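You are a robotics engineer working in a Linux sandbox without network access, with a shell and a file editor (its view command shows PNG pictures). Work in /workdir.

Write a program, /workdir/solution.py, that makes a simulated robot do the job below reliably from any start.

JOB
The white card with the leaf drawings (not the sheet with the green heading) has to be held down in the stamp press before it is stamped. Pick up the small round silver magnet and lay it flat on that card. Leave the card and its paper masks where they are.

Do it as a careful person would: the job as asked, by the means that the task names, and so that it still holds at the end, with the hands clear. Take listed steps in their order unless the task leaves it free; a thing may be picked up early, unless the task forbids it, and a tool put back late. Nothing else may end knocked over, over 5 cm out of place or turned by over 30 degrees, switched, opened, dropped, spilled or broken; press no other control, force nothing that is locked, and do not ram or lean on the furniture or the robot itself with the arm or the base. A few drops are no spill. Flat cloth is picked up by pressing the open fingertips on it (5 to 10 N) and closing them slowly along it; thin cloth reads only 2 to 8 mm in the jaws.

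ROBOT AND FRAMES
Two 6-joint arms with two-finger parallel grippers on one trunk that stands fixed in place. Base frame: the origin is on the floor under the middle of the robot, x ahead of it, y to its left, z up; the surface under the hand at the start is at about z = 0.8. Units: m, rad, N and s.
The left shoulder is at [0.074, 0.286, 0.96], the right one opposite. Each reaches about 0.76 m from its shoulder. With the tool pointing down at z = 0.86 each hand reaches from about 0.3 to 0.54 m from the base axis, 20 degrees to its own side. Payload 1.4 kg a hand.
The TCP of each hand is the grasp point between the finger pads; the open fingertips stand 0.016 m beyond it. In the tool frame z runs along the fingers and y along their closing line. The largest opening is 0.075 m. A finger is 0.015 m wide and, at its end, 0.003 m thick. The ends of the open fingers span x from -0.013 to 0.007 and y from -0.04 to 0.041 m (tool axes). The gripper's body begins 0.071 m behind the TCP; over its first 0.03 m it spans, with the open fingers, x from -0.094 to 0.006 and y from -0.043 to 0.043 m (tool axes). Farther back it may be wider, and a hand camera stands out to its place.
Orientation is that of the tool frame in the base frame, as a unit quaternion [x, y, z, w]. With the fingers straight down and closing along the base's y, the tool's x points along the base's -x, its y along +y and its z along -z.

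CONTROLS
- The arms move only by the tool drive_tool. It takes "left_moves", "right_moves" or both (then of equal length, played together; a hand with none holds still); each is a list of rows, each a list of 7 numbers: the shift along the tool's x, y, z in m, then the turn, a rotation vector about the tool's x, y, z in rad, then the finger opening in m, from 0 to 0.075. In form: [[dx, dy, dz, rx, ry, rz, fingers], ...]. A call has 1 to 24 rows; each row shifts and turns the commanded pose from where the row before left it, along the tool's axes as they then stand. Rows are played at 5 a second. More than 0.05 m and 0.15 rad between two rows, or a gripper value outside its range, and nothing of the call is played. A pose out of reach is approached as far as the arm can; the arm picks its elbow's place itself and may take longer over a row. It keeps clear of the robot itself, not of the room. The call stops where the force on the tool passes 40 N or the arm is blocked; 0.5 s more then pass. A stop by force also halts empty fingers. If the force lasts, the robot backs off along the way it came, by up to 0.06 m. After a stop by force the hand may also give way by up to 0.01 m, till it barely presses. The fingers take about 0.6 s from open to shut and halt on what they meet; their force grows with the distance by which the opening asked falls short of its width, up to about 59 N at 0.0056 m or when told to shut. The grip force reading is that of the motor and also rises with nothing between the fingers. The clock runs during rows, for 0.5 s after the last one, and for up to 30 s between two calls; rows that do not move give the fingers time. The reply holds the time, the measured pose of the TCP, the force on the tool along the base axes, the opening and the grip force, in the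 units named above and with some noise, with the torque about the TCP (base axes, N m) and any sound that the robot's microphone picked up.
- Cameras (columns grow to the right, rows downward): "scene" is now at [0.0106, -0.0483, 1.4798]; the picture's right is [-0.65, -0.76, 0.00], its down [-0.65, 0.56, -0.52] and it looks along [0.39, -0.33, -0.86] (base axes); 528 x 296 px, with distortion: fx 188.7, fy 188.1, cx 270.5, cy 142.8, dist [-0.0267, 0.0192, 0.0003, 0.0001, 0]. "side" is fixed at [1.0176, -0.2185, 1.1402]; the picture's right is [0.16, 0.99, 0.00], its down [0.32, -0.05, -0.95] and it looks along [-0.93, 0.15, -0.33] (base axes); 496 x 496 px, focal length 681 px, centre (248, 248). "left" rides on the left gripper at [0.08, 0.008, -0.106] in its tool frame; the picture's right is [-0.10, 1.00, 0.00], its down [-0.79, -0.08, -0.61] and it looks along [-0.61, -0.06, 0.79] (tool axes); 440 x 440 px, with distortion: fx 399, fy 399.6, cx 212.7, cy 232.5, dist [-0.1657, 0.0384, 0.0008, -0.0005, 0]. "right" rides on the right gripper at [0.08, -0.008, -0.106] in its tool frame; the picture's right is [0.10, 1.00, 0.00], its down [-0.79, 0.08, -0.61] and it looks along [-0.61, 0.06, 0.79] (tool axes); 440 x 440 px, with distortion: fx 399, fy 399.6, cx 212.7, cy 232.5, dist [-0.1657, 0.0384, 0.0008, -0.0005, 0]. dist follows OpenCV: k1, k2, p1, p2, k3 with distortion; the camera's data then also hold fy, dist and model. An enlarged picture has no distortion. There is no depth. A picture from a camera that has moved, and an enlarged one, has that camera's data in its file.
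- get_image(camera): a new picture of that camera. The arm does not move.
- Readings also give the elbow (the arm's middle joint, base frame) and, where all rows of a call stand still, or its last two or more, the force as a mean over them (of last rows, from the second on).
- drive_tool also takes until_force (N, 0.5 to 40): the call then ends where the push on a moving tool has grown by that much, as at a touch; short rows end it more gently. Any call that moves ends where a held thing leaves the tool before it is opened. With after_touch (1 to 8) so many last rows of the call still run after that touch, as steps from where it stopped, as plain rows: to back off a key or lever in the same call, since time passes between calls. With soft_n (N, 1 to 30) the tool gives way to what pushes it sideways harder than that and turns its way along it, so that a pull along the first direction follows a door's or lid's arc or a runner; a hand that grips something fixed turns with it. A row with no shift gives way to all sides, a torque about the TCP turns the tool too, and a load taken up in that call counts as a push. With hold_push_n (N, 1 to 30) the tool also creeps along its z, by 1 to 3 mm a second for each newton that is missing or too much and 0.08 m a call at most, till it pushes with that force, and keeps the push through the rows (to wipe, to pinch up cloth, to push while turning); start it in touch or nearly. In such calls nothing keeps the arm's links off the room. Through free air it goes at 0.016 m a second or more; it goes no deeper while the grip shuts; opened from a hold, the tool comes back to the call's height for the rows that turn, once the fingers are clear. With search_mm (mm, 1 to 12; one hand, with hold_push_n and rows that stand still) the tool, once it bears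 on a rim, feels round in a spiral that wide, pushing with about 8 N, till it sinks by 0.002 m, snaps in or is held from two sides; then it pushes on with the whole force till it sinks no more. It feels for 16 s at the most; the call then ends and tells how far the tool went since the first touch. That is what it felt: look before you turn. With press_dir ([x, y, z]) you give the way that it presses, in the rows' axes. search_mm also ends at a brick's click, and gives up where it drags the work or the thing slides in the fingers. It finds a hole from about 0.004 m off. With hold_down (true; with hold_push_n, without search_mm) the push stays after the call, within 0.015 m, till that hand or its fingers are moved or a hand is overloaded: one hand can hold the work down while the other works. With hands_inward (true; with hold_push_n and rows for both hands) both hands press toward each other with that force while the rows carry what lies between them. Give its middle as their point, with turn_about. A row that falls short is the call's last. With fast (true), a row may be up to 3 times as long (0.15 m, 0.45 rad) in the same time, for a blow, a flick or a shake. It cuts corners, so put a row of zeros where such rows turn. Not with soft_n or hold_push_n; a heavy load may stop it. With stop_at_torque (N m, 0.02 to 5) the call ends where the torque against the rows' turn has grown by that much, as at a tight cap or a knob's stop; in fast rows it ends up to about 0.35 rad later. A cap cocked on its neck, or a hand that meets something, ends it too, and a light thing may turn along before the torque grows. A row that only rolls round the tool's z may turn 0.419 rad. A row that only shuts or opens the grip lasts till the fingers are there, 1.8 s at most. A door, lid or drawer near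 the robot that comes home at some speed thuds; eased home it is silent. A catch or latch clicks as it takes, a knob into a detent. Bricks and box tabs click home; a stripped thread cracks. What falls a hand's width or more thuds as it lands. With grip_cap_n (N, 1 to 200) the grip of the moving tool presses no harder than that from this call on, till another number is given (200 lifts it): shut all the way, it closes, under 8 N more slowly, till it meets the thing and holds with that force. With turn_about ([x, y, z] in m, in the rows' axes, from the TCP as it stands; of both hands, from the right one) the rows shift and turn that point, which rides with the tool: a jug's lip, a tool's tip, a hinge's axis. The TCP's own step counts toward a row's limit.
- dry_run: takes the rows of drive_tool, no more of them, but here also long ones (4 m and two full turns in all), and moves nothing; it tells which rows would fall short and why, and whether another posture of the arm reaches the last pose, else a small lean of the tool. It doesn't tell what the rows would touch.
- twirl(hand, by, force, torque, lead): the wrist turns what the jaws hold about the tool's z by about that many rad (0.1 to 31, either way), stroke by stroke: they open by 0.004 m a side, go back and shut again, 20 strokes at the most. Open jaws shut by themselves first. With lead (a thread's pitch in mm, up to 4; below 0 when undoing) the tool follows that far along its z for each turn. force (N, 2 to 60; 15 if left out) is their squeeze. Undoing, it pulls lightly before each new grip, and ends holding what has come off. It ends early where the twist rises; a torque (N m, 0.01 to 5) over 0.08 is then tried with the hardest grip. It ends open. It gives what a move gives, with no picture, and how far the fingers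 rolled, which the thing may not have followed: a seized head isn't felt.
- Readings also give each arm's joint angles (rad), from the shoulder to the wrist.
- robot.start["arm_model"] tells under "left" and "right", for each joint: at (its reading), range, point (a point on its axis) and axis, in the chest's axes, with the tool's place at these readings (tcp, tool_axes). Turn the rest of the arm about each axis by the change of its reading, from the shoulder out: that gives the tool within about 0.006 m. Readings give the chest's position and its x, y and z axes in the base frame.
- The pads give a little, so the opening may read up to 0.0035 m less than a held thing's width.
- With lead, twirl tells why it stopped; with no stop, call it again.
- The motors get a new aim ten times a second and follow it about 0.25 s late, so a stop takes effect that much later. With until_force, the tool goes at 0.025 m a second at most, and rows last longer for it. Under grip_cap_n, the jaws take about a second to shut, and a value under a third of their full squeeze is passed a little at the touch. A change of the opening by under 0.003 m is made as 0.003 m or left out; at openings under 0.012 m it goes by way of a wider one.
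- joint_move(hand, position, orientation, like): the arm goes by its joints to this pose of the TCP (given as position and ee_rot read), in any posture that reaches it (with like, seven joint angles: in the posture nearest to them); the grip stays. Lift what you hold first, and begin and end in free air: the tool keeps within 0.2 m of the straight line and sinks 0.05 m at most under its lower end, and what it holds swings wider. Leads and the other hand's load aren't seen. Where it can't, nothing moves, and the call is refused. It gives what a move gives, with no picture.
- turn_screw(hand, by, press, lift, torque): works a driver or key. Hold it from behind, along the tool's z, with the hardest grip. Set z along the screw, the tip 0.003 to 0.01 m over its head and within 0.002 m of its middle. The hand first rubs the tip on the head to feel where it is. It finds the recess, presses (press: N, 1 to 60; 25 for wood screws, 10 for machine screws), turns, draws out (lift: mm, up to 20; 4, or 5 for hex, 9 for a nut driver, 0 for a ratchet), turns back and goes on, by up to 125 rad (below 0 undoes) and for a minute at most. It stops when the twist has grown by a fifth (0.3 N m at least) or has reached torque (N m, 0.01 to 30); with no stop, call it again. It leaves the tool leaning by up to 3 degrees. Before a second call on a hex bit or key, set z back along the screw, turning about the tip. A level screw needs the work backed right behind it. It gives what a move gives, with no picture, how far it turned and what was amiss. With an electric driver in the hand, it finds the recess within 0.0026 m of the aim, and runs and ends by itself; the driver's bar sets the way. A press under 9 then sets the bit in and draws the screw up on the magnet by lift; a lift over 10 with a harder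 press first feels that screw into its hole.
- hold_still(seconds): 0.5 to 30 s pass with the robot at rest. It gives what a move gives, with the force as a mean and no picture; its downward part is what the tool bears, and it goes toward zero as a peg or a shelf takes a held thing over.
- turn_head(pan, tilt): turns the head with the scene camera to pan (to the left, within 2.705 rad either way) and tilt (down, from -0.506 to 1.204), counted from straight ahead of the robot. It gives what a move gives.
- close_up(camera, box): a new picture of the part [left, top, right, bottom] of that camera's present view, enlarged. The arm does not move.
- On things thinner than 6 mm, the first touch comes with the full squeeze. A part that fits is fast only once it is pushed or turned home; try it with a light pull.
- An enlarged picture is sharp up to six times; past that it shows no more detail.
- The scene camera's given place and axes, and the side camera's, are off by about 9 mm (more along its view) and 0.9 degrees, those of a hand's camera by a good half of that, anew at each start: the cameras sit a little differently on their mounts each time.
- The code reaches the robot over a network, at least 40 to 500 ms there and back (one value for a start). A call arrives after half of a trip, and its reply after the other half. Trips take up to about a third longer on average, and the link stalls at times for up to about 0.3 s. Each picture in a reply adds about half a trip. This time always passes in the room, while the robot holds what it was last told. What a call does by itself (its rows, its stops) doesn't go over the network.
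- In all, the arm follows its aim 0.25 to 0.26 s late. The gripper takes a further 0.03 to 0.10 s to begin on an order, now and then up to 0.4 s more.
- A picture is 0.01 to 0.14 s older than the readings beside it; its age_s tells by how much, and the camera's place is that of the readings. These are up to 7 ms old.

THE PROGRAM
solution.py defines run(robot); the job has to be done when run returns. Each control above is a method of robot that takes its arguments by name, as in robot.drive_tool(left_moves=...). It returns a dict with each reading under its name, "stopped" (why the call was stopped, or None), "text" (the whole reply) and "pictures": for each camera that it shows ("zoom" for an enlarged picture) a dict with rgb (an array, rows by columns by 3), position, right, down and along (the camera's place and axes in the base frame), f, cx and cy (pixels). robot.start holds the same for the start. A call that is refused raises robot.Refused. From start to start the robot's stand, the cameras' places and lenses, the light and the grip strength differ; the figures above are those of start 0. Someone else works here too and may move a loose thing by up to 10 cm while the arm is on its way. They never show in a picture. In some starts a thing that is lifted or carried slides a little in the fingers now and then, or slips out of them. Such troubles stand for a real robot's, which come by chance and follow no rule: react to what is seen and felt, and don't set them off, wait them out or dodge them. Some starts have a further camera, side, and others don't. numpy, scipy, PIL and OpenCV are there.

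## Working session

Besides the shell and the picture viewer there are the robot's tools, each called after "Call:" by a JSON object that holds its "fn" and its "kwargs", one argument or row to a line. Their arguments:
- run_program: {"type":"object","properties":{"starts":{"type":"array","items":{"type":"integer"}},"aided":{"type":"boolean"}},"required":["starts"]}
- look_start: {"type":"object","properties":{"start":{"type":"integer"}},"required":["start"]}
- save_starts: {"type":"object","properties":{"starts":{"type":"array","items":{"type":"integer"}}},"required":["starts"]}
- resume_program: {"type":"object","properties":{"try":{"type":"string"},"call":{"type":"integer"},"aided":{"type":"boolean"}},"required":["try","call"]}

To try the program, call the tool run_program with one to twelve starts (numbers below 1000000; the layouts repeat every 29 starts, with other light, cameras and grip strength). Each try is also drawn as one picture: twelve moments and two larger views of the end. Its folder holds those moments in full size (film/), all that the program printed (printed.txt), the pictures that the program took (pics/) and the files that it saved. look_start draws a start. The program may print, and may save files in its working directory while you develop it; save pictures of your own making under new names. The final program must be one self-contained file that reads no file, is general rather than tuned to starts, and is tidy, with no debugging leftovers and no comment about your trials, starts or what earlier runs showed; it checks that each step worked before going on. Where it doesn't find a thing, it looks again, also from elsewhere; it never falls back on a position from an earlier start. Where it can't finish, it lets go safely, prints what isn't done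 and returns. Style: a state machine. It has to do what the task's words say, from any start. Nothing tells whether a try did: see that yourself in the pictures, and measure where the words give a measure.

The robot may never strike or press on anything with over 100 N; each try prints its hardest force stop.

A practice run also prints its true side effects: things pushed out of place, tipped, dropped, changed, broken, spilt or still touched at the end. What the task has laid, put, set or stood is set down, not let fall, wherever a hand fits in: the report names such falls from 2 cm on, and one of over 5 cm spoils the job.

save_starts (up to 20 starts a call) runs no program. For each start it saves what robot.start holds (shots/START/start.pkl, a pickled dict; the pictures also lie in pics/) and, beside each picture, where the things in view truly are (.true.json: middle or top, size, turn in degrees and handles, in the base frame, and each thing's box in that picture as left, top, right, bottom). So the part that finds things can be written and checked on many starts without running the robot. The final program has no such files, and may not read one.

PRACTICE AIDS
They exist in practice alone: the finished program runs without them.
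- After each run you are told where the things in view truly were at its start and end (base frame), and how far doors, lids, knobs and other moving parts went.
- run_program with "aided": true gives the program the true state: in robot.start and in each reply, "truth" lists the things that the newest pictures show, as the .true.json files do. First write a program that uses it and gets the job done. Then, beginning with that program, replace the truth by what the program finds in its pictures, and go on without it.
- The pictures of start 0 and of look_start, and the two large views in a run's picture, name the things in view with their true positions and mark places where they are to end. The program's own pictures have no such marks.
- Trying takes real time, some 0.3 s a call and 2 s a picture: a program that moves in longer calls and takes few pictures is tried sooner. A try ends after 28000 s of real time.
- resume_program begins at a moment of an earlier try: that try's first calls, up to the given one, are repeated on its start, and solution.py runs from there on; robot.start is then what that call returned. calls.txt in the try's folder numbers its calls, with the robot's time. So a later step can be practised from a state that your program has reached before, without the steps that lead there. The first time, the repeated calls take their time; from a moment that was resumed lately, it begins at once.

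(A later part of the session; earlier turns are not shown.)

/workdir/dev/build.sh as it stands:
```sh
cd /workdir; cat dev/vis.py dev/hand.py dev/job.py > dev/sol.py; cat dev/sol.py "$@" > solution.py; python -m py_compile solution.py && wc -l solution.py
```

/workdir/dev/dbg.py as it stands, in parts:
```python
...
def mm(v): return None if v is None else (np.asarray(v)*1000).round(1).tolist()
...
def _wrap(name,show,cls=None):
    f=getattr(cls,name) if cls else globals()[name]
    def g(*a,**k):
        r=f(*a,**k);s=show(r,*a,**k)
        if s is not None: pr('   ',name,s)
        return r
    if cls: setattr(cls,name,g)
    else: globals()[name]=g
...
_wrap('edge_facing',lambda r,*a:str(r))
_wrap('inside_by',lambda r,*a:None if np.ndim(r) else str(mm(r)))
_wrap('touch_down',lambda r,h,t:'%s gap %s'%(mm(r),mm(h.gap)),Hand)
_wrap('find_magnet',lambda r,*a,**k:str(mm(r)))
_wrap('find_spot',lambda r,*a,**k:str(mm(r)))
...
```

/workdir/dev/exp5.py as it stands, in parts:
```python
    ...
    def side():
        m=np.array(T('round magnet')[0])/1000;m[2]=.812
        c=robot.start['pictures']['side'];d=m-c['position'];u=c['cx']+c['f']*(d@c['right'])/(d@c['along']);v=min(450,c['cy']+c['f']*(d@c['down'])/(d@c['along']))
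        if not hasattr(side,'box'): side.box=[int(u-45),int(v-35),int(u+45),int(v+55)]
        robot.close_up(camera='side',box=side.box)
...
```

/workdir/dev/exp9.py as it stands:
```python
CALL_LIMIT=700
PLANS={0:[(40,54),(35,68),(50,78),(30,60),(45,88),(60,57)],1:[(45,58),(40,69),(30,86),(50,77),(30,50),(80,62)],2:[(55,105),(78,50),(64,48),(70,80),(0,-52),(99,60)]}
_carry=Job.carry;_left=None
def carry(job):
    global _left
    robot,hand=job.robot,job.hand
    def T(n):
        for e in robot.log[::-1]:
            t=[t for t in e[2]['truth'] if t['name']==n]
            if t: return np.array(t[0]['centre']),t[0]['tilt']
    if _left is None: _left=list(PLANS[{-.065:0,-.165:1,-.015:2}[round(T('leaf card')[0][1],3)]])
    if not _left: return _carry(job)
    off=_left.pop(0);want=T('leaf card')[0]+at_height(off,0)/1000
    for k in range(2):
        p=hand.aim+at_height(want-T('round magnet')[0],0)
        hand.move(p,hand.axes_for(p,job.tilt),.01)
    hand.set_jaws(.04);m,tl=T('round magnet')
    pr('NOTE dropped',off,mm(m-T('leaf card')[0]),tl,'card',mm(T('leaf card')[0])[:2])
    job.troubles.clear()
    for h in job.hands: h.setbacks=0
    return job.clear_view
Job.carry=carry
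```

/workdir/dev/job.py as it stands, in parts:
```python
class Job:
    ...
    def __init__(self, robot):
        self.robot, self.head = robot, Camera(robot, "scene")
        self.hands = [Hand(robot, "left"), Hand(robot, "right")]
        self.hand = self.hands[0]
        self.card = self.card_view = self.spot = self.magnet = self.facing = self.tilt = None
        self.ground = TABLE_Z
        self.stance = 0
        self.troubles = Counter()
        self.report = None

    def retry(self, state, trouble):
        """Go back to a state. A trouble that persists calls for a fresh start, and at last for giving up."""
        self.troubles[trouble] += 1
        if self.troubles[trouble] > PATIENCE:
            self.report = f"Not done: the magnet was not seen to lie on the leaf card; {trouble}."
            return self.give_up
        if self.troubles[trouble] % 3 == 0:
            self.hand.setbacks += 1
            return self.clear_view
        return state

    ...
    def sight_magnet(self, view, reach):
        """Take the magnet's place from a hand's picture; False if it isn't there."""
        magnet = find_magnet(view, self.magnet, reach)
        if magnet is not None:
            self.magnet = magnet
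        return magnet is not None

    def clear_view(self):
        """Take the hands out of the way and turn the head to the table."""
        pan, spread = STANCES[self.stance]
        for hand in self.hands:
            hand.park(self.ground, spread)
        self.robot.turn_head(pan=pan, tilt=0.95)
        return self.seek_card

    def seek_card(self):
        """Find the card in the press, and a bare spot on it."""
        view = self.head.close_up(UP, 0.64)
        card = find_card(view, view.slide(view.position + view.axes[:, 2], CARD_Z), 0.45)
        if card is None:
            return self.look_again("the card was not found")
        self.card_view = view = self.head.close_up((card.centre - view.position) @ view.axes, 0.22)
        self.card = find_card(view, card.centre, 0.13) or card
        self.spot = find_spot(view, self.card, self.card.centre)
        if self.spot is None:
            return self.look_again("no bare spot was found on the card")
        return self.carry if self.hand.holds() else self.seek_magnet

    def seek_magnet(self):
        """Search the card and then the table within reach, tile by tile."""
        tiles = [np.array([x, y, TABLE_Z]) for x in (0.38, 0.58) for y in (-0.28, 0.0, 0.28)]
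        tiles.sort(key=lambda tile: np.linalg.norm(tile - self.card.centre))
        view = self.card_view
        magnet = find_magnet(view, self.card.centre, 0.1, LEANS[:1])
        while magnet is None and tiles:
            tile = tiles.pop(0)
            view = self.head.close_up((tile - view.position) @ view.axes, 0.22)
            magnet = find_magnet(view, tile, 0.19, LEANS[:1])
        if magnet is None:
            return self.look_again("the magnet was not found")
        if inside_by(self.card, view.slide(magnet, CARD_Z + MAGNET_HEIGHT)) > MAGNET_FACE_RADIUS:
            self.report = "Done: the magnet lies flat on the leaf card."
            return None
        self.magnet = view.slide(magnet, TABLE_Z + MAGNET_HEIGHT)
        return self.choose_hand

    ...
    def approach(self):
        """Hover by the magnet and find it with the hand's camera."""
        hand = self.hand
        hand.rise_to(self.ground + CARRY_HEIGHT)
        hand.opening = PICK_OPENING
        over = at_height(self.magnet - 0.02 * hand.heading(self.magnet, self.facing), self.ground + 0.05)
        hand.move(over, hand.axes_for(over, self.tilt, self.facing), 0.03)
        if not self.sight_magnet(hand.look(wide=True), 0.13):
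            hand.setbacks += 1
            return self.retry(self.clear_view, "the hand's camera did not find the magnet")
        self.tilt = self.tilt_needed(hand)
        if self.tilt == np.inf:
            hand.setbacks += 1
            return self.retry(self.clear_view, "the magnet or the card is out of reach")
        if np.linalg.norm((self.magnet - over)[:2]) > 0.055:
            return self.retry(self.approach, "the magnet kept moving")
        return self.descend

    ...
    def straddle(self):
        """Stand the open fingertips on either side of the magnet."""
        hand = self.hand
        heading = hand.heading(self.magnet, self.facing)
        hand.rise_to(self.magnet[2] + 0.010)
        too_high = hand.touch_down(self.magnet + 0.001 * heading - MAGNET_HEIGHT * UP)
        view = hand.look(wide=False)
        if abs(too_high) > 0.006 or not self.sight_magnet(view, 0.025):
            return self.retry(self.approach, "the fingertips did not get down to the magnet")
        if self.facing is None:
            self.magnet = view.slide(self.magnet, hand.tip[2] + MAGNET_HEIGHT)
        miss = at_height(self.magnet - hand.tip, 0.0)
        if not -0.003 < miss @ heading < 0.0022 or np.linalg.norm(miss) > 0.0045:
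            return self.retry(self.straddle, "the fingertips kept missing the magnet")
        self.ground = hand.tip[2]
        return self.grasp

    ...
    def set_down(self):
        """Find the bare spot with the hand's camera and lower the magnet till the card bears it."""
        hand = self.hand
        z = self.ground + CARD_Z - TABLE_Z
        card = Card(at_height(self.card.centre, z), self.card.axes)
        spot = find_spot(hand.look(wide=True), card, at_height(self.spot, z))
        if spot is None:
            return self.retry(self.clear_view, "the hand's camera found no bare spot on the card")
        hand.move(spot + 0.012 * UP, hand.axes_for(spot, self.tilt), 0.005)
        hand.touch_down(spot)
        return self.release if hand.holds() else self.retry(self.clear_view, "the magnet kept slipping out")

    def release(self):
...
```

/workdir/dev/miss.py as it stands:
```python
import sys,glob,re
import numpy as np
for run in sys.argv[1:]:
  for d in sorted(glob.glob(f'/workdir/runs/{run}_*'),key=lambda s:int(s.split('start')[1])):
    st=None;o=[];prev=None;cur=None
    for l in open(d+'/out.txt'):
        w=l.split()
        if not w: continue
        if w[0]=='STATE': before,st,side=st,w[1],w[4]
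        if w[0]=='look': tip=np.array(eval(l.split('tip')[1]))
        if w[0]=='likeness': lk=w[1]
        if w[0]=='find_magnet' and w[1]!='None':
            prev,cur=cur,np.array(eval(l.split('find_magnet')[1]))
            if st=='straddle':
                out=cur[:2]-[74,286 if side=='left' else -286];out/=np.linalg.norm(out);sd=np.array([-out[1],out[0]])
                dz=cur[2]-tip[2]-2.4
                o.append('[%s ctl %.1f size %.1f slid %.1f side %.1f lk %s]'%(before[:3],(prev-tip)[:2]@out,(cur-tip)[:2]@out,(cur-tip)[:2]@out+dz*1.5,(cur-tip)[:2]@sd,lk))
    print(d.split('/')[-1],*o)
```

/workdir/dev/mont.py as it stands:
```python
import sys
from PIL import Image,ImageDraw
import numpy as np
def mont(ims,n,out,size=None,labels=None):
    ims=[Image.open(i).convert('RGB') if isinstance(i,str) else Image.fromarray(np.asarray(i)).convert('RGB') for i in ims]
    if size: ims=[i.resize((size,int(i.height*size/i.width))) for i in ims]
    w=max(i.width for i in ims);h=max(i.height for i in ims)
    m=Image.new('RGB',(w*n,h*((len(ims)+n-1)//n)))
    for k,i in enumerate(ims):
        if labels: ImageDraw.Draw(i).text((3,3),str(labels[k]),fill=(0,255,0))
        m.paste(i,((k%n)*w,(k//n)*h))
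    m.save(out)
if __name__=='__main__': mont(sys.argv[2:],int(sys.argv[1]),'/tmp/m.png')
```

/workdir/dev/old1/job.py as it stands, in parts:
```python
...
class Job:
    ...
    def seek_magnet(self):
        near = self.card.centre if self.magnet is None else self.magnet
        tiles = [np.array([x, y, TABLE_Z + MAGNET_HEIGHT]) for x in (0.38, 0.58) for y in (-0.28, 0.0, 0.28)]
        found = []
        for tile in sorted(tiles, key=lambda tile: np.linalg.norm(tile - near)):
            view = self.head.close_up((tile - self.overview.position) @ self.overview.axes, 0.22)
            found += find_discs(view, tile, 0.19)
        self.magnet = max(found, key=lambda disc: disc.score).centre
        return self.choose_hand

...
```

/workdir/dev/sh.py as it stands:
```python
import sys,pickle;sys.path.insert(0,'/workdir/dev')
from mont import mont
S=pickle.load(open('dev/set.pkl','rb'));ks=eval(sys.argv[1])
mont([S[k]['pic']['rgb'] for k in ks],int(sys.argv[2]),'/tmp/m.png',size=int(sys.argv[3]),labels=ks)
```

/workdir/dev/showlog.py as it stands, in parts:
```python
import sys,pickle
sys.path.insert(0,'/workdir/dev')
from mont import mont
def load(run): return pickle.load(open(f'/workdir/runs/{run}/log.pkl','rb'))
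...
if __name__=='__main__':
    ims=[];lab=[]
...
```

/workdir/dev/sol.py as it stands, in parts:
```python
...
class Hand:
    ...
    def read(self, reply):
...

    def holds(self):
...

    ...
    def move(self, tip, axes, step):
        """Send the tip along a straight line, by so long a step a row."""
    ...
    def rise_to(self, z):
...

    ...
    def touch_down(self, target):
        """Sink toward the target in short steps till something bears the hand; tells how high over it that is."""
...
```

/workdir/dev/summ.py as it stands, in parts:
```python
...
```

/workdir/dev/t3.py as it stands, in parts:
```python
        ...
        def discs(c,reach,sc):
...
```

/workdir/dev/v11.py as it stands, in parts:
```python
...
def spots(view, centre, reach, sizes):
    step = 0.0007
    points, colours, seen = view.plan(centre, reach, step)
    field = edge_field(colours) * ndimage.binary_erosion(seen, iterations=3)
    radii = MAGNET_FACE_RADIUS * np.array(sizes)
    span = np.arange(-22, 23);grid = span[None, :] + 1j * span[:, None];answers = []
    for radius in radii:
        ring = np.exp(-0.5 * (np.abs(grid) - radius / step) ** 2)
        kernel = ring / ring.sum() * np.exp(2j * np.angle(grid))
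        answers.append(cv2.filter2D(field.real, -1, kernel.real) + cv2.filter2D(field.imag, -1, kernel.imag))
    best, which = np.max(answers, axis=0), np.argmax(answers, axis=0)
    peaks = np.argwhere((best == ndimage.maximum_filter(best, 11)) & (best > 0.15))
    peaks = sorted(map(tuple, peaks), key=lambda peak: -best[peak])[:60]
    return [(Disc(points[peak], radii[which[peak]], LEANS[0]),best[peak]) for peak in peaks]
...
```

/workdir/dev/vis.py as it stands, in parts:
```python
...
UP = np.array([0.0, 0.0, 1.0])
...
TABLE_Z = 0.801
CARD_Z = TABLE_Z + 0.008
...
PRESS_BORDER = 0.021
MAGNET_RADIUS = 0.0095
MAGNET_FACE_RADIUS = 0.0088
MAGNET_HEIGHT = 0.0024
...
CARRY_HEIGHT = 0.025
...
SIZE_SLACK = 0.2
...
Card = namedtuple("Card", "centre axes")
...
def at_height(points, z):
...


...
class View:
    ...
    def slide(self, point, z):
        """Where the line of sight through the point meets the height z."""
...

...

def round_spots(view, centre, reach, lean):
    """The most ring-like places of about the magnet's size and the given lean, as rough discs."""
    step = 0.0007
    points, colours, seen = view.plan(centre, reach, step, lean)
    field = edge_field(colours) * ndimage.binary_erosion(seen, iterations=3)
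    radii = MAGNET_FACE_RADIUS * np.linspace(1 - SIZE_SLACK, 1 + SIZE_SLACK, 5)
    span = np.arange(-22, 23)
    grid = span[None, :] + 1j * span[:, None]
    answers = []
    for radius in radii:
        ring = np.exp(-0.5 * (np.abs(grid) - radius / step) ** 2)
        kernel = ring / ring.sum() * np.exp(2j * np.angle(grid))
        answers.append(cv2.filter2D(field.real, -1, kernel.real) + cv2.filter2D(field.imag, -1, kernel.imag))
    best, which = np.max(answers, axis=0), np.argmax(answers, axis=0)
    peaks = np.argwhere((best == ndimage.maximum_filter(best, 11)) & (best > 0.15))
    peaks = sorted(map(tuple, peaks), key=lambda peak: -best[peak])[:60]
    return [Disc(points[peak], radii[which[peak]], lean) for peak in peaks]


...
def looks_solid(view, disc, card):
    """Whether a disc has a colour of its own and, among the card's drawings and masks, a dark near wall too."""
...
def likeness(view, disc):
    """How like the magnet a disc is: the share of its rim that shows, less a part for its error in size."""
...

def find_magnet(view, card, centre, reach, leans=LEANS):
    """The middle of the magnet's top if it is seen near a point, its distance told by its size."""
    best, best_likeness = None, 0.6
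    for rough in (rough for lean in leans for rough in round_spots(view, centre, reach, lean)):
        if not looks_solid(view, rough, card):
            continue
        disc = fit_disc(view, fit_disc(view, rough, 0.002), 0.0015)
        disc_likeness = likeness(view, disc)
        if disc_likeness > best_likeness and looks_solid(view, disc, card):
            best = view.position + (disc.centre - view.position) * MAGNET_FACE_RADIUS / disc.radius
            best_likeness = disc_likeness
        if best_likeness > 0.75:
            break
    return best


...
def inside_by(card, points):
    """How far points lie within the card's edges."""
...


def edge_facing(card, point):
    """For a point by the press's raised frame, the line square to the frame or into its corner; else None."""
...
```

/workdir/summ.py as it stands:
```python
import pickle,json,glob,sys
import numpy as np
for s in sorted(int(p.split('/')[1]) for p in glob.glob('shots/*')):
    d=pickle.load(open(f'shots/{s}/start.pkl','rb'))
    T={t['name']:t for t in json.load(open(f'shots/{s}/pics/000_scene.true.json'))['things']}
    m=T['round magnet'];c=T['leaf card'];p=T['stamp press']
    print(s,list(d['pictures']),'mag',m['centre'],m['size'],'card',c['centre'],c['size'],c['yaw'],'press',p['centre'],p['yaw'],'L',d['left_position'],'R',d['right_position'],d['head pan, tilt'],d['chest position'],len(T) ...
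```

View /tmp/m.png

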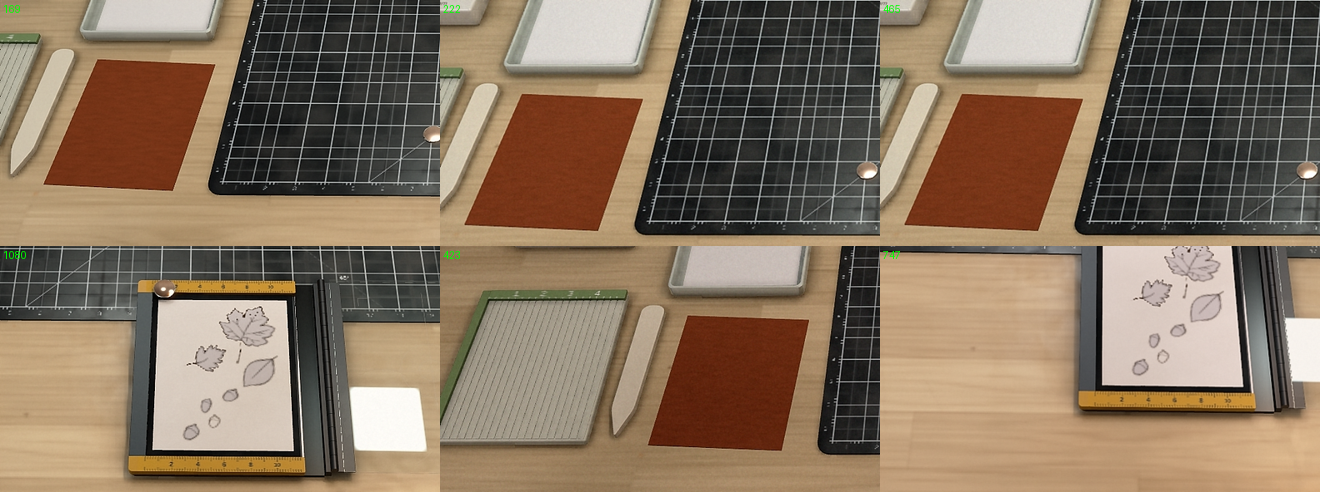

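```bash
cd /workdir && cat > /tmp/ed.py <<'E'
def sub(path, a, b):
    t=open(path).read(); assert t.count(a)==1,(path,a,t.count(a))
    open(path,'w').write(t.replace(a,b))
E
python - <<'E'
import sys;sys.path.insert(0,'/tmp')
from ed import sub
v='dev/vis.py';j='dev/job.py'
sub(v,'''def round_spots(view, centre, reach, lean):
    """The most ring-like places of about the magnet's size and the given lean, as rough discs."""''','''def round_spots(view, centre, reach, lean, sizes):
    """The most ring-like places of the given lean and of so many times the magnet's size, as rough discs."""''')
sub(v,'radii = MAGNET_FACE_RADIUS * np.linspace(1 - SIZE_SLACK, 1 + SIZE_SLACK, 5)','radii = MAGNET_FACE_RADIUS * np.array(sizes)')
sub(v,'''def find_magnet(view, card, centre, reach, leans=LEANS):
    """The middle of the magnet's top if it is seen near a point, its distance told by its size."""
    best, best_likeness = None, 0.6
    for rough in (rough for lean in leans for rough in round_spots(view, centre, reach, lean)):
''','''def find_magnet(view, card, centre, reach):
    """The middle of the magnet's top if it is seen from afar, near a point and at that point's height."""
    found = [(likeness(view, disc), disc.centre) for disc in round_spots(view, centre, reach, LEANS[0], [1.0, 1.06])
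             if looks_solid(view, disc, card)]
    best_likeness, best = max(found, key=lambda pair: pair[0], default=(0.0, None))
    return best if best_likeness > 0.64 else None


def measure_magnet(view, card, centre, reach):
    """The middle of the magnet's top if it is seen from close by, near a point; its distance is told by its size."""
    best, best_likeness = None, 0.6
    sizes = np.linspace(1 - SIZE_SLACK, 1 + SIZE_SLACK, 5)
    for rough in (rough for lean in LEANS for rough in round_spots(view, centre, reach, lean, sizes)):
''')
sub(j,'magnet = find_magnet(view, self.magnet, reach)','magnet = measure_magnet(view, self.card, self.magnet, reach)')
sub(j,'''        tiles = [np.array([x, y, TABLE_Z]) for x''','''        tiles = [np.array([x, y, TABLE_Z + MAGNET_HEIGHT]) for x''')
sub(j,'find_magnet(view, self.card.centre, 0.1, LEANS[:1])','find_magnet(view, self.card, self.card.centre + MAGNET_HEIGHT * UP, 0.1)')
sub(j,'find_magnet(view, tile, 0.19, LEANS[:1])','find_magnet(view, self.card, tile, 0.19)')
sub(j,'''        if inside_by(self.card, view.slide(magnet, CARD_Z + MAGNET_HEIGHT)) > MAGNET_FACE_RADIUS:
''','''        overhang = MAGNET_RADIUS - inside_by(self.card, magnet)
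        if overhang < (0.0045 if any(hand.setbacks for hand in self.hands) else 0.001):
''')
sub(j,'''        self.magnet = view.slide(magnet, TABLE_Z + MAGNET_HEIGHT)
''','''        self.magnet = self.magnet_by_head = magnet
''')
sub(j,'''        self.card = self.card_view = self.spot = self.magnet = self.facing = self.tilt = None
''','''        self.card = self.card_view = self.spot = self.magnet = self.magnet_by_head = None
        self.facing = self.tilt = None
''')
sub(j,'''            hand.setbacks += 1
            return self.retry(self.clear_view, "the hand's camera did not find the magnet")
''','''            return self.retry(self.clear_view, "the hand's camera did not find the magnet")
        self.match_cameras()
''')
sub(j,'''    def clear_view(self):''','''    def match_cameras(self):
        """Shift card and spot by what hand and head differ on the magnet, unless it has been moved meanwhile."""
        if self.magnet_by_head is not None:
            shift = at_height(self.magnet - self.magnet_by_head, 0.0)
            if np.linalg.norm(shift) < 0.035:
                self.card, self.spot = Card(self.card.centre + shift, self.card.axes), self.spot + shift
            self.magnet_by_head = None

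    def clear_view(self):''')
sub(j,'''        self.ground = hand.tip[2]
''','''        on_press = inside_by(self.card, self.magnet) > -PRESS_BORDER
        self.ground = hand.tip[2] - on_press * (CARD_Z - TABLE_Z)
''')
sub(j,'''        hand = self.hand
        hand.move(at_height(self.spot, hand.aim[2]),''','''        hand = self.hand
        hand.rise_to(self.ground + CARRY_HEIGHT)
        hand.move(at_height(self.spot, hand.aim[2]),''')
sub(j,'''        hand.touch_down(spot)
        return self.release if hand.holds() else self.retry(self.clear_view, "the magnet kept slipping out")
''','''        too_high = hand.touch_down(spot)
        if not hand.holds():
            return self.retry(self.clear_view, "the magnet kept slipping out")
        self.ground += too_high
        return self.release if abs(too_high) < 0.007 else self.retry(self.carry, "the card was not felt where seen")
''')
E
python dev/summ.py 013 | cut -c1-260; python dev/summ.py 015 | grep -o 'set_d td[-0-9.]*' | tr '\n' ' '
```

```text
013_start21 appro:l desce strad td-1.6/34.1 grasp carry set_d td-0.9/17.4 relea clear in20.0 | ['([0.414, -0.03, 0.81], 1)']
013_start24 appro:l desce strad td-1.0/33.8 grasp !!stopped in row 10 (left hand): the held thing left <s kept being cut short> clear appro:l desce strad td-1.1/35.3 grasp carry !!stopped in row 11 (left hand): the held thing left <s kept being cut short> clea
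013_start25 appro:l desce strad td-1.6/34.0 grasp carry set_d td-0.3/17.3 relea clear in21.7 | ['([0.419, -0.033, 0.81], 1)']
013_start26 appro:l desce strad td-1.9/34.0 <ept missing the magnet> strad td0.4/34.0 grasp carry set_d td-1.4/17.3 relea clear in18.8 | ['([0.414, -0.028, 0.81], 1)']
013_start28 appro:l desce strad td-2.0/34.1 <ept missing the magnet> strad td0.1/34.1 grasp carry set_d td-1.0/17.3 relea clear in19.1 | ['([0.417, -0.03, 0.81], 1)']
013_start30 appro:l desce strad td-1.9/34.0 grasp carry set_d td-0.8/17.3 relea clear in22.3 | ['([0.419, 0.017, 0.81], 1)']
013_start34 appro:l desce strad td-1.5/34.1 grasp carry set_d td0.3/17.4 relea clear in18.3 | ['([0.418, -0.031, 0.81], 1)']
013_start35 appro:r desce strad td-2.6/34.0 <ept missing the magnet> strad td-0.1/34.0 grasp carry set_d td-2.9/17.3 relea clear in23.5 | ['([0.413, -0.136, 0.81], 1)']
```

```bash
cd /workdir && python - <<'E'
import sys;sys.path.insert(0,'/tmp')
from ed import sub
j='dev/job.py'
sub(j,'inside_by(self.card, magnet)\n','inside_by(self.card, view.slide(magnet, CARD_Z + MAGNET_HEIGHT))\n')
sub(j,'''        self.match_cameras()
''','''        self.match_cameras()
        self.facing = edge_facing(self.card, self.magnet)
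''')
d='dev/dbg.py'
sub(d,"_wrap('find_magnet',","_wrap('measure_magnet',lambda r,*a,**k:str(mm(r)))\n_wrap('find_magnet',")
sub(d,"_wrap('inside_by',lambda r,*a:None if np.ndim(r) else str(mm(r)))","import sys\n_wrap('inside_by',lambda r,*a:None if np.ndim(r) or sys._getframe(2).f_code.co_name=='looks_solid' else str(mm(r)))")
sub('dev/miss.py',"w[0]=='find_magnet'","w[0] in('find_magnet','measure_magnet')")
import glob,numpy as np
o=[]
for f in sorted(glob.glob('runs/01[345]*/out.txt')):
    st=None;h=None
    for l in open(f):
        w=l.split()
        if not w: continue
        if w[0]=='STATE': st=w[1];side=w[4]
        if w[0]=='find_magnet' and w[1]!='None':
            p=np.array(eval(l.split('find_magnet')[1]))
            if st=='seek_magnet': h=p
            elif h is not None:
                cam=np.array([30,0,1480]);h=cam+(h-cam)*(803.4-1480)/(h[2]-1480)
                o.append((f[5:16],side[0],(p-h).round().tolist()));h=None
for k in sorted({x[0] for x in o}): print(k,[x[1:] for x in o if x[0]==k][:4])
E
bash dev/build.sh dev/dbg.py dev/exp9.py
```

```text
013_start21 [('l', [-5.0, -10.0, 12.0])]
013_start24 [('l', [-2.0, 9.0, 4.0]), ('l', [-2.0, 9.0, 4.0]), ('l', [-0.0, 8.0, 2.0])]
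013_start25 [('l', [-14.0, 2.0, 14.0])]
013_start26 [('l', [-4.0, -7.0, 7.0])]
013_start28 [('l', [-12.0, -17.0, 14.0])]
013_start30 [('l', [-22.0, 2.0, 9.0])]
013_start34 [('l', [-16.0, -14.0, 11.0])]
013_start35 [('r', [-8.0, 13.0, 9.0])]
014_start22 [('l', [1.0, -3.0, 9.0])]
014_start24 [('l', [-3.0, 9.0, 4.0])]
014_start29 [('r', [-10.0, 0.0, 1.0])]
014_start31 [('l', [8.0, -5.0, 3.0])]
015_start22 [('l', [2.0, -4.0, 9.0]), ('r', [-3.0, -8.0, 16.0]), ('l', [-4.0, -3.0, 18.0])]
015_start29 [('r', [-10.0, -0.0, 1.0])]
015_start30 [('l', [-22.0, 2.0, 8.0]), ('r', [-11.0, -1.0, -3.0]), ('l', [-20.0, 3.0, 5.0]), ('l', [-34.0, -1.0, 23.0])]
801 solution.py
```

```bash
cd /workdir && python - <<'E'
import sys;sys.path.insert(0,'/tmp')
from ed import sub
j='dev/job.py'
sub(j,'''        on_press = inside_by(self.card, self.magnet) > -PRESS_BORDER
        self.ground = hand.tip[2] - on_press * (CARD_Z - TABLE_Z)
''','''        self.note_ground(hand.tip[2])
''')
sub(j,'''        if magnet is not None:
            self.magnet = magnet
        return magnet is not None
''','''        if magnet is not None:
            self.magnet = magnet
            self.note_ground(magnet[2] - MAGNET_HEIGHT)
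        return magnet is not None

    def note_ground(self, z):
        """Keep the table's height as the working arm reads it, given the height of what the magnet lies on."""
        on_press = inside_by(self.card, self.magnet) > -PRESS_BORDER
        self.ground = z - (CARD_Z - TABLE_Z if on_press else 0.0)
''')
E
bash dev/build.sh dev/dbg.py dev/exp9.py
```

```text
806 solution.py
```

Call:
{"fn": "run_program", "kwargs": {
  "starts": [22,29,30],
  "aided": true
}}

```text
start 22: the program ran to its end; ended at 58 s after 38 calls; force stops 0; side effects: none; picture: runs/016_start22/film.png
truly, at the start (base frame, m): round magnet middle [0.55, 0.05, 0.803], turned -90.0 degrees; leaf card middle [0.43, -0.065, 0.809], turned -90.0 degrees; big acorn mask middle [0.376, -0.041, 0.808], turned -90.0 degrees; round acorn mask middle [0.409, -0.071, 0.808], turned -90.0 degrees; slim acorn mask middle [0.399, -0.052, 0.808], turned -90.0 degrees; beech leaf mask middle [0.429, -0.094, 0.809], turned -90.0 degrees; stamp press middle [0.43, -0.072, 0.808], turned -90.0 degrees; clear press lid middle [0.43, -0.232, 0.811], turned to 180.6 degrees (shut 0.0, open 180.0); birch leaf mask middle [0.443, -0.055, 0.809], turned -90.0 degrees; maple leaf mask middle [0.474, -0.086, 0.809], turned -90.0 degrees; bent tweezers middle [0.577, -0.267, 0.81], turned 7.0 degrees; tweezers leg middle [0.573, -0.261, 0.807], turned to -0.0 degrees (shut 0.0, open 4.0); scrap dish middle [0.525, -0.415, 0.815], turned -90.0 degrees; small acorn mask middle [0.662, -0.083, 0.802], turned -115.0 degrees; rust card base middle [0.565, 0.325, 0.8], turned -93.0 degrees
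truly, at the end (base frame, m): round magnet middle [0.469, -0.021, 0.811], turned -99.0 degrees; leaf card middle [0.43, -0.065, 0.809], turned -90.0 degrees; scrap dish middle [0.525, -0.415, 0.815], turned -90.0 degrees; clear press lid middle [0.43, -0.232, 0.811], turned to 180.6 degrees (shut 0.0, open 180.0); rust card base middle [0.565, 0.325, 0.8], turned -93.0 degrees; bone folder middle [0.576, 0.412, 0.803], turned -2.0 degrees; scoring board middle [0.58, 0.505, 0.805], turned -90.0 degrees; white card offcut middle [0.525, 0.625, 0.8], turned -111.0 degrees; bent tweezers middle [0.577, -0.267, 0.81], turned 7.0 degrees; tweezers leg middle [0.573, -0.261, 0.807], turned to -0.0 degrees (shut 0.0, open 4.0); woodgrain stamp middle [0.62, -0.318, 0.804], turned -87.0 degrees; beech leaf mask middle [0.429, -0.094, 0.809], turned -90.0 degrees; brown card offcut middle [0.55, 0.665, 0.8], turned -76.0 degrees; round acorn mask middle [0.409, -0.071, 0.808], turned -90.0 degrees; stamp press middle [0.43, -0.072, 0.808], turned -90.0 degrees; maple leaf mask middle [0.474, -0.086, 0.809], turned -90.0 degrees
truly, parts that move: clear press lid turns from 0 (shut) to 180 (open) degrees: 180.6 at the start, 180.6 to 180.6 on the way, 180.6 at the end; tweezers leg turns from 0 (shut) to 4 (open) degrees: -0 at the start, -0 to -0 on the way, -0 at the end
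Done: the magnet lies flat on the leaf card.

start 29: the program ran to its end; ended at 592 s after 408 calls; force stops 0; side effects: round magnet was let fall 3 cm into its place; picture: runs/016_start29/film.png
truly, at the start (base frame, m): round magnet middle [0.55, -0.05, 0.803], turned -90.0 degrees; leaf card middle [0.43, -0.165, 0.809], turned -90.0 degrees; big acorn mask middle [0.376, -0.141, 0.808], turned -90.0 degrees; round acorn mask middle [0.409, -0.171, 0.808], turned -90.0 degrees; slim acorn mask middle [0.399, -0.152, 0.808], turned -90.0 degrees; beech leaf mask middle [0.429, -0.194, 0.809], turned -90.0 degrees; stamp press middle [0.43, -0.172, 0.808], turned -90.0 degrees; birch leaf mask middle [0.443, -0.155, 0.809], turned -90.0 degrees; clear press lid middle [0.43, -0.332, 0.811], turned to 180.6 degrees (shut 0.0, open 180.0); maple leaf mask middle [0.474, -0.186, 0.809], turned -90.0 degrees; rust card base middle [0.565, 0.225, 0.8], turned -93.0 degrees; scrap dish middle [0.525, -0.515, 0.815], turned -90.0 degrees; woodgrain stamp middle [0.62, -0.418, 0.804], turned -87.0 degrees; bone folder middle [0.576, 0.312, 0.803], turned -2.0 degrees; black craft mat middle [0.713, -0.163, 0.801], turned -90.0 degrees
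truly, at the end (base frame, m): round magnet middle [0.462, -0.078, 0.801], turned -53.0 degrees; leaf card middle [0.43, -0.165, 0.809], turned -90.0 degrees; clear press lid middle [0.43, -0.332, 0.811], turned to 180.6 degrees (shut 0.0, open 180.0); scrap dish middle [0.525, -0.515, 0.815], turned -90.0 degrees; white card offcut middle [0.525, 0.525, 0.8], turned -111.0 degrees; beech leaf mask middle [0.429, -0.194, 0.809], turned -90.0 degrees; round acorn mask middle [0.409, -0.171, 0.808], turned -90.0 degrees; bent tweezers middle [0.577, -0.367, 0.81], turned 7.0 degrees; tweezers leg middle [0.573, -0.361, 0.807], turned to -0.0 degrees (shut 0.0, open 4.0); slim acorn mask middle [0.399, -0.152, 0.808], turned -90.0 degrees; stamp press middle [0.43, -0.172, 0.808], turned -90.0 degrees; big acorn mask middle [0.376, -0.14, 0.808], turned -90.0 degrees; maple leaf mask middle [0.474, -0.185, 0.809], turned -90.0 degrees; scoring board middle [0.58, 0.405, 0.805], turned -90.0 degrees; brown card offcut middle [0.55, 0.565, 0.8], turned -76.0 degrees; birch leaf mask middle [0.443, -0.155, 0.809], turned -90.0 degrees
truly, parts that move: clear press lid turns from 0 (shut) to 180 (open) degrees: 180.6 at the start, 180.6 to 180.6 on the way, 180.6 at the end; embossing folder flap turns from 0 (shut) to 108 (open) degrees: -0 at the start, -0 to -0 on the way, -0 at the end; tweezers leg turns from 0 (shut) to 4 (open) degrees: -0 at the start, -0 to -0 on the way, -0 at the end
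Not done: the magnet was not seen to lie on the leaf card; the fingertips did not get down to the magnet.

start 30: the program ran to its end; ended at 1003 s after 584 calls; force stops 0; side effects: none; picture: runs/016_start30/film.png
truly, at the start (base frame, m): round magnet middle [0.55, 0.1, 0.803], turned -90.0 degrees; leaf card middle [0.43, -0.015, 0.809], turned -90.0 degrees; clear press lid middle [0.43, -0.182, 0.811], turned to 180.6 degrees (shut 0.0, open 180.0); round acorn mask middle [0.409, -0.021, 0.808], turned -90.0 degrees; beech leaf mask middle [0.429, -0.044, 0.809], turned -90.0 degrees; big acorn mask middle [0.376, 0.009, 0.808], turned -90.0 degrees; slim acorn mask middle [0.399, -0.002, 0.808], turned -90.0 degrees; stamp press middle [0.43, -0.022, 0.808], turned -90.0 degrees; birch leaf mask middle [0.443, -0.005, 0.809], turned -90.0 degrees; maple leaf mask middle [0.474, -0.036, 0.809], turned -90.0 degrees; bent tweezers middle [0.577, -0.217, 0.81], turned 7.0 degrees; tweezers leg middle [0.573, -0.211, 0.807], turned to -0.0 degrees (shut 0.0, open 4.0); scrap dish middle [0.525, -0.365, 0.815], turned -90.0 degrees; rust card base middle [0.565, 0.375, 0.8], turned -93.0 degrees; woodgrain stamp middle [0.62, -0.268, 0.804], turned -87.0 degrees
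truly, at the end (base frame, m): round magnet middle [0.498, 0.065, 0.803], turned -20.0 degrees; leaf card middle [0.43, -0.019, 0.809], turned -92.0 degrees; scrap dish middle [0.525, -0.365, 0.815], turned -90.0 degrees; clear press lid middle [0.422, -0.188, 0.808], turned to 182.6 degrees (shut 0.0, open 180.0); rust card base middle [0.565, 0.375, 0.8], turned -93.0 degrees; bone folder middle [0.576, 0.462, 0.803], turned -2.0 degrees; scoring board middle [0.58, 0.555, 0.805], turned -90.0 degrees; bent tweezers middle [0.579, -0.217, 0.81], turned 6.0 degrees; white card offcut middle [0.525, 0.675, 0.8], turned -111.0 degrees; tweezers leg middle [0.575, -0.211, 0.807], turned to -0.0 degrees (shut 0.0, open 4.0); woodgrain stamp middle [0.62, -0.268, 0.804], turned -87.0 degrees; brown card offcut middle [0.55, 0.715, 0.8], turned -76.0 degrees; beech leaf mask middle [0.428, -0.048, 0.809], turned -92.0 degrees; big acorn mask middle [0.377, 0.008, 0.808], turned -92.0 degrees; round acorn mask middle [0.408, -0.024, 0.808], turned -92.0 degrees; maple leaf mask middle [0.473, -0.041, 0.809], turned -92.0 degrees
truly, parts that move: clear press lid turns from 0 (shut) to 180 (open) degrees: 180.6 at the start, 173.9 to 182.6 on the way, 182.6 at the end; tweezers leg turns from 0 (shut) to 4 (open) degrees: -0 at the start, -0 to -0 on the way, -0 at the end
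Not done: the magnet was not seen to lie on the leaf card; the fingertips did not get down to the magnet.
```

```bash
cd /workdir && python dev/summ.py 016 | sed 's/appro:/\n      A:/g' | cut -c1-230
```

```text
016_start22 
      A:l match desce strad td-1.1/34.1 grasp 
    NOTE dropped (40, 54) [39.0, 44.0, 2.0] 2 card [430.0, -65.0] clear in10.5 | ['([0.469, -0.021, 0.811], 2)']
016_start29 
      A:r match desce strad td-1.8/34.0 grasp 
    NOTE dropped (45, 58) [46.0, 47.0, 2.0] 179 card [430.0, -165.0] clear in7.7 
      A:r in4.9 match desce in8.1 strad td-0.6/35.3 in7.3 in7.3 grasp 
    NOTE dropped (40, 69) [38.0, 97.0, -8.0] 0 card [430.0, -165.0] clear in-43.4 
      A:r in-42.5 match desce in-43.8 strad td-0.8/35.3 in-41.2 in-42.8 grasp 
    NOTE dropped (30, 86) [32.0, 87.0, -8.0] 0 card [430.0, -165.0] clear in-33.6 
      A:r in-45.4 match desce in-41.9 strad td10.3/35.4 <get down to the magnet> 
      A:r in-32.1 match desce in-44.4 strad td12.2/35.4 <get down to the magnet> 
      A:r in-33.2 match desce in-44.9 strad td12.0/35.3 <get down to the magnet> clear in-33.6 
      A:l in-26.2 match desce in-35.9 strad td-0.7/33.9 in-41.3 <ept missing the magnet> strad td-1.3/33.9 in-35.8 <ept missing the magnet> strad td1.9/34.0 in-44.5 <ept missing the magnet> clear in-33.6 
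      A:r in-44.3 match desce in-43.7 strad td12.3/35.3 <get down to the magnet> 
      A:r in-34.6 match desce in-48.8 strad td14.2/35.3 <get down to the magnet> 
      A:r in-32.9 match desce in-45.8 strad td13.5/35.3 <get down to the magnet> clear in-33.6 
      A:l in-28.6 match desce in-32.9 strad td0.2/34.0 in-40.9 <ept missing the magnet> strad td-2.4/33.9 in-33.5 <ept missing the magnet> strad td2.3/34.0 in-40.6 <ept missing the magnet> clear in-33.6 
      A:r in-50.1 match desce in-39.8 strad td12.6/35.4 <get down to the magnet> 
      A:r in-29.5 match desce <et was lost from sight> 
      A:r in-31.4 match desce in-40.2 strad td13.1/35.3 <get down to the magnet> 
      A:r in-27.7 match desce in-39.8 strad td13.0/35.4 <get down to the magnet> give_ | ['([0.462, -0.078, 0.801], 0)']
016_start30 
      A:l match desce strad td-2.2/34.0 grasp 
    NOTE dropped (55, 105) [44.0, 104.0, -8.0] 180 card [430.0, -15.0] clear in-46.9 
      A:l in-50.1 match desce in-47.8 strad td-4.4/35.3 in-49.4 <ept missing the magnet> strad td0.6/35.3 in-49.6 in-47.9 grasp 
    NOTE dropped (78, 50) [71.0, 50.0, 3.0] 169 card [430.0, -15.0] clear in-2.4 
      A:r in8.2 match desce in-1.9 strad td-1.9/34.0 in-1.3 in-1.3 grasp <the grip did not hold> 
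      A:r in1.2 match desce in0.5 strad td-3.7/34.0 in0.8 in0.8 grasp <the grip did not hold> 
      A:r in0.8 match desce in-0.0 strad td-3.3/34.0 in0.0 in0.0 grasp <the grip did not hold> clear in0.9 
      A:r in9.2 match desce in0.7 strad td-3.4/34.9 in1.2 in1.2 grasp <the grip did not hold> 
      A:r in-3.3 match desce in-4.8 strad td-3.1/34.0 in-4.7 in-4.7 grasp <the grip did not hold> 
      A:r in-9.1 match desce in-7.1 strad td-5.2/34.0 in-8.0 in-8.0 grasp !!stopped in row 4 (right hand): the held thing left <s kept being cut short> clear in-27.7 
      A:l in-7.5 match desce in-35.8 strad td-5.2/33.6 in-40.6 <ept missing the magnet> strad td-1.3/33.7 in-42.9 <ept missing the magnet> strad td0.5/33.7 in-44.4 in-44.4 grasp 
    NOTE dropped (70, 80) [70.0, 81.0, -5.0] 180 card [428.0, -16.0] clear in-25.7 
      A:l in-17.9 match desce in-27.8 strad td15.3/35.3 <get down to the magnet> 
      A:l in-34.9 match desce in-28.4 strad td14.3/35.2 <get down to the magnet> 
      A:l in-42.2 match desce in-36.0 strad td5.1/35.2 in-35.5 <ept missing the magnet> strad td-3.0/35.2 in-35.5 <ept missing the magnet> strad td2.1/35.2 in-35.7 <ept missing the magnet> clear in-26.1 
      A:l in-18.5 match desce in-34.2 strad td10.4/35.2 <get down to the magnet> clear in-26.1 
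      A:l <id not find the magnet> clear in-26.2 
      A:l <id not find the magnet> clear in-26.1 
      A:l <id not find the magnet> clear in-26.2 
      A:l in-33.7 match desce <et was lost from sight> 
      A:l <id not find the magnet> clear in-26.1 
      A:l in-20.1 match desce in-17.4 strad td24.1/34.8 <get down to the magnet> 
      A:l <id not find the magnet> clear in-27.9 
      A:l in-28.9 match desce in-29.0 strad td0.1/34.7 <get down to the magnet> 
      A:l in-26.2 match desce in-23.4 strad td11.8/34.7 <get down to the magnet> clear in-28.5 
      A:l <id not find the magnet> clear in-28.6 
      A:l <id not find the magnet> clear in-27.9 
      A:l in-21.5 match desce in-36.3 strad td0.1/34.9 <get down to the magnet> 
      A:l in-36.3 match desce in-36.4 strad td-0.1/34.9 <get down to the magnet> 
      A:l in-43.5 match desce in-32.6 strad td13.2/34.9 <get down to the magnet> give_ | ['([0.498, 0.065, 0.803], 180)']
```

```bash
cd /workdir && n=$(grep -n 'STATE approach.*left' runs/016_start29/out.txt | head -1 | cut -d: -f1); sed -n "$n,+95p" runs/016_start29/out.txt | grep -v inside_by | cut -c1-130
```

```text
STATE approach call 154 left tip [278.9, 419.2, 893.0] aimz 891.0 gap 65.0 tilt 38
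   pic 155 left ([0.462, -0.078, 0.801], 0)
    find_lean [3.26 0.78 0.  ]
    look tip [466.0, -57.5, 840.4]
    likeness 0.81 r 8.60 lean [-2.  0.] at [459.4, -84.4, 811.4]
    measure_magnet [459.1, -87.9, 809.3]
STATE match_cameras call 156 left tip [466.0, -57.5, 840.4] aimz 836.1 gap 34.0 tilt 38
    edge_facing [0. 1. 0.]
STATE descend call 156 left tip [466.0, -57.5, 840.4] aimz 836.1 gap 34.0 tilt 38
   pic 157 left ([0.462, -0.078, 0.801], 0)
    look tip [457.5, -86.4, 822.8]
    likeness 0.92 r 9.10 lean [0. 0.] at [459.5, -89.7, 809.3]
    measure_magnet [459.6, -85.5, 811.8]
STATE straddle call 158 left tip [457.5, -86.4, 822.8] aimz 817.3 gap 34.0 tilt 38
    swing out 4.1 -> [463.3, -91.3, 824.4] lag 5.5 f 0.6
    swing out -1.7 -> [462.0, -90.3, 823.4] lag 5.2 f 0.6
    swing z -3.0 -> [462.3, -90.3, 823.4] lag 8.2 f 1.1
    swing z -3.0 -> [459.2, -88.0, 817.6] lag 5.4 f 0.6
    swing out 1.2 -> [460.3, -88.6, 818.2] lag 5.6 f 0.8
    swing z -3.0 -> [460.6, -88.9, 815.5] lag 5.9 f 0.4
    swing z -3.0 -> [459.9, -88.8, 813.2] lag 6.6 f 0.5
    swing z -3.0 -> [460.2, -89.1, 812.4] lag 8.8 f 1.5
    swing z -3.0 -> [459.4, -87.6, 809.1] lag 8.4 f 1.8
    swing z -3.0 -> [459.5, -87.7, 809.0] lag 11.3 f 3.9
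    swing z -3.0 -> [459.1, -87.9, 808.7] lag 14.0 f 4.1
    touch_down -0.7 gap 33.9
   pic 169 left ([0.462, -0.078, 0.801], 0)
    look tip [459.1, -87.9, 808.7]
    likeness 0.84 r 8.88 lean [-5.  0.] at [460.3, -81.2, 811.8]
    measure_magnet [460.4, -80.2, 812.3]
    retry RETRY the fingertips kept missing the magnet
STATE straddle call 170 left tip [459.1, -87.9, 808.7] aimz 794.6 gap 33.9 tilt 38
    swing z 27.6 -> [460.7, -89.2, 813.3] lag -9.2 f -1.8
    swing z 9.0 -> [462.1, -90.4, 821.5] lag -10.0 f -2.0
    swing side 4.3 -> [465.2, -89.4, 824.5] lag -6.9 f -1.3
    swing side 2.1 -> [465.6, -88.4, 824.6] lag -6.8 f -1.0
    swing out -4.1 -> [463.2, -86.4, 823.7] lag -6.2 f -0.9
    swing out -1.7 -> [461.7, -85.3, 823.9] lag -5.2 f -0.9
    swing z -3.0 -> [460.0, -83.1, 822.5] lag -3.7 f -1.4
    swing out 1.8 -> [461.1, -84.1, 823.2] lag -3.6 f -0.5
    swing z -3.0 -> [461.7, -84.9, 822.8] lag -1.0 f 0.1
    swing z -3.0 -> [461.0, -84.1, 822.6] lag 1.8 f 0.3
    swing z -3.0 -> [461.3, -84.2, 822.5] lag 4.7 f 0.3
    swing z -3.0 -> [461.3, -84.1, 821.3] lag 6.4 f 0.6
    swing z -3.0 -> [462.0, -84.3, 820.5] lag 8.6 f 1.6
    swing z -3.0 -> [459.7, -83.2, 813.6] lag 4.8 f 0.3
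    swing z -3.0 -> [460.4, -83.2, 812.8] lag 7.0 f 1.4
    swing z -3.0 -> [459.8, -82.7, 811.2] lag 8.4 f 1.2
    swing z -3.0 -> [459.7, -82.5, 809.1] lag 9.3 f 2.8
    swing z -3.0 -> [459.2, -82.8, 808.9] lag 12.1 f 3.0
    swing z -3.0 -> [459.3, -82.6, 808.6] lag 14.8 f 3.6
    touch_down -1.3 gap 33.9
   pic 189 left ([0.462, -0.078, 0.801], 0)
    look tip [459.3, -82.6, 808.6]
    likeness 0.87 r 8.42 lean [-0. -0.] at [461.5, -80.2, 812.3]
    measure_magnet [461.3, -85.7, 809.6]
    retry RETRY the fingertips kept missing the magnet
STATE straddle call 190 left tip [459.3, -82.6, 808.6] aimz 793.9 gap 33.9 tilt 38
    swing z 25.7 -> [459.8, -83.3, 811.2] lag -8.5 f -1.6
    swing z 8.3 -> [461.9, -84.1, 822.6] lag -5.4 f -0.9
    swing side -1.8 -> [461.2, -84.9, 822.4] lag -5.6 f -0.8
    swing out 4.1 -> [464.0, -87.8, 823.6] lag -6.1 f -0.7
    swing out 1.1 -> [463.9, -88.0, 823.8] lag -6.4 f -1.6
    swing out 1.1 -> [465.9, -89.3, 824.9] lag -5.8 f -0.9
    swing z -3.0 -> [466.4, -89.4, 824.8] lag -2.9 f 0.1
    swing out -1.0 -> [464.1, -87.7, 823.9] lag -3.3 f -0.9
    swing out 1.2 -> [464.5, -88.5, 824.7] lag -3.0 f -0.7
    swing z -3.0 -> [466.4, -89.1, 825.3] lag 0.5 f 0.4
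    swing z -3.0 -> [466.3, -89.3, 824.9] lag 3.1 f 0.9
    swing z -3.0 -> [465.5, -88.8, 823.4] lag 4.7 f -0.3
    swing z -3.0 -> [466.3, -88.9, 823.4] lag 7.6 f 1.5
    swing z -3.0 -> [466.0, -89.1, 821.6] lag 8.9 f 1.5
    swing out -1.1 -> [464.4, -87.7, 818.3] lag 6.0 f 0.5
    swing z -3.0 -> [464.5, -87.6, 816.6] lag 7.3 f 1.1
    swing z -3.0 -> [463.7, -87.3, 814.9] lag 8.5 f 1.6
    swing z -3.0 -> [461.6, -85.4, 809.7] lag 6.4 f 0.3
    swing z -3.0 -> [462.7, -86.1, 810.0] lag 9.7 f 1.5
    swing z -3.0 -> [462.1, -86.4, 809.2] lag 11.9 f 2.1
    swing z -3.0 -> [462.4, -86.1, 809.0] lag 14.7 f 3.0
    touch_down 1.9 gap 34.0
   pic 211 left ([0.462, -0.078, 0.801], 0)
    look tip [462.4, -86.1, 809.0]
    likeness 0.59 r 8.45 lean [ 4. -0.] at [460.7, -81.9, 809.6]
    likeness 0.52 r 7.13 lean [10. -1.] at [461.2, -75.1, 811.9]
    likeness 0.52 r 7.91 lean [10. -0.] at [460.8, -83.0, 810.1]
    likeness 0.55 r 7.95 lean [4. 4.] at [460.0, -80.9, 810.0]
    likeness 0.81 r 9.44 lean [-5.  0.] at [460.6, -85.3, 809.5]
    measure_magnet [461.1, -77.0, 813.7]
    retry RETRY the fingertips kept missing the magnet
STATE clear_view call 212 left tip [462.4, -86.1, 809.0] aimz 794.3 gap 34.0 tilt 38
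    swing z 41.9 -> [466.6, -89.2, 828.3] lag -8.5 f -1.3
```

```bash
cd /workdir && python dev/mkset.py && cat > dev/idx.py <<'E'
import pickle,sys
S=pickle.load(open('dev/set.pkl','rb'))
print([k for i in sys.argv[2:] for k,o in enumerate(S) if o['run']==sys.argv[1] and o['i']==int(i)])
E
K=$(python dev/idx.py 016_start29 155 157 169 189 211); echo $K; python dev/sh.py "$K" 3 440
```

```text
1308 713
[1163, 1164, 1165, 1166, 1167]
```

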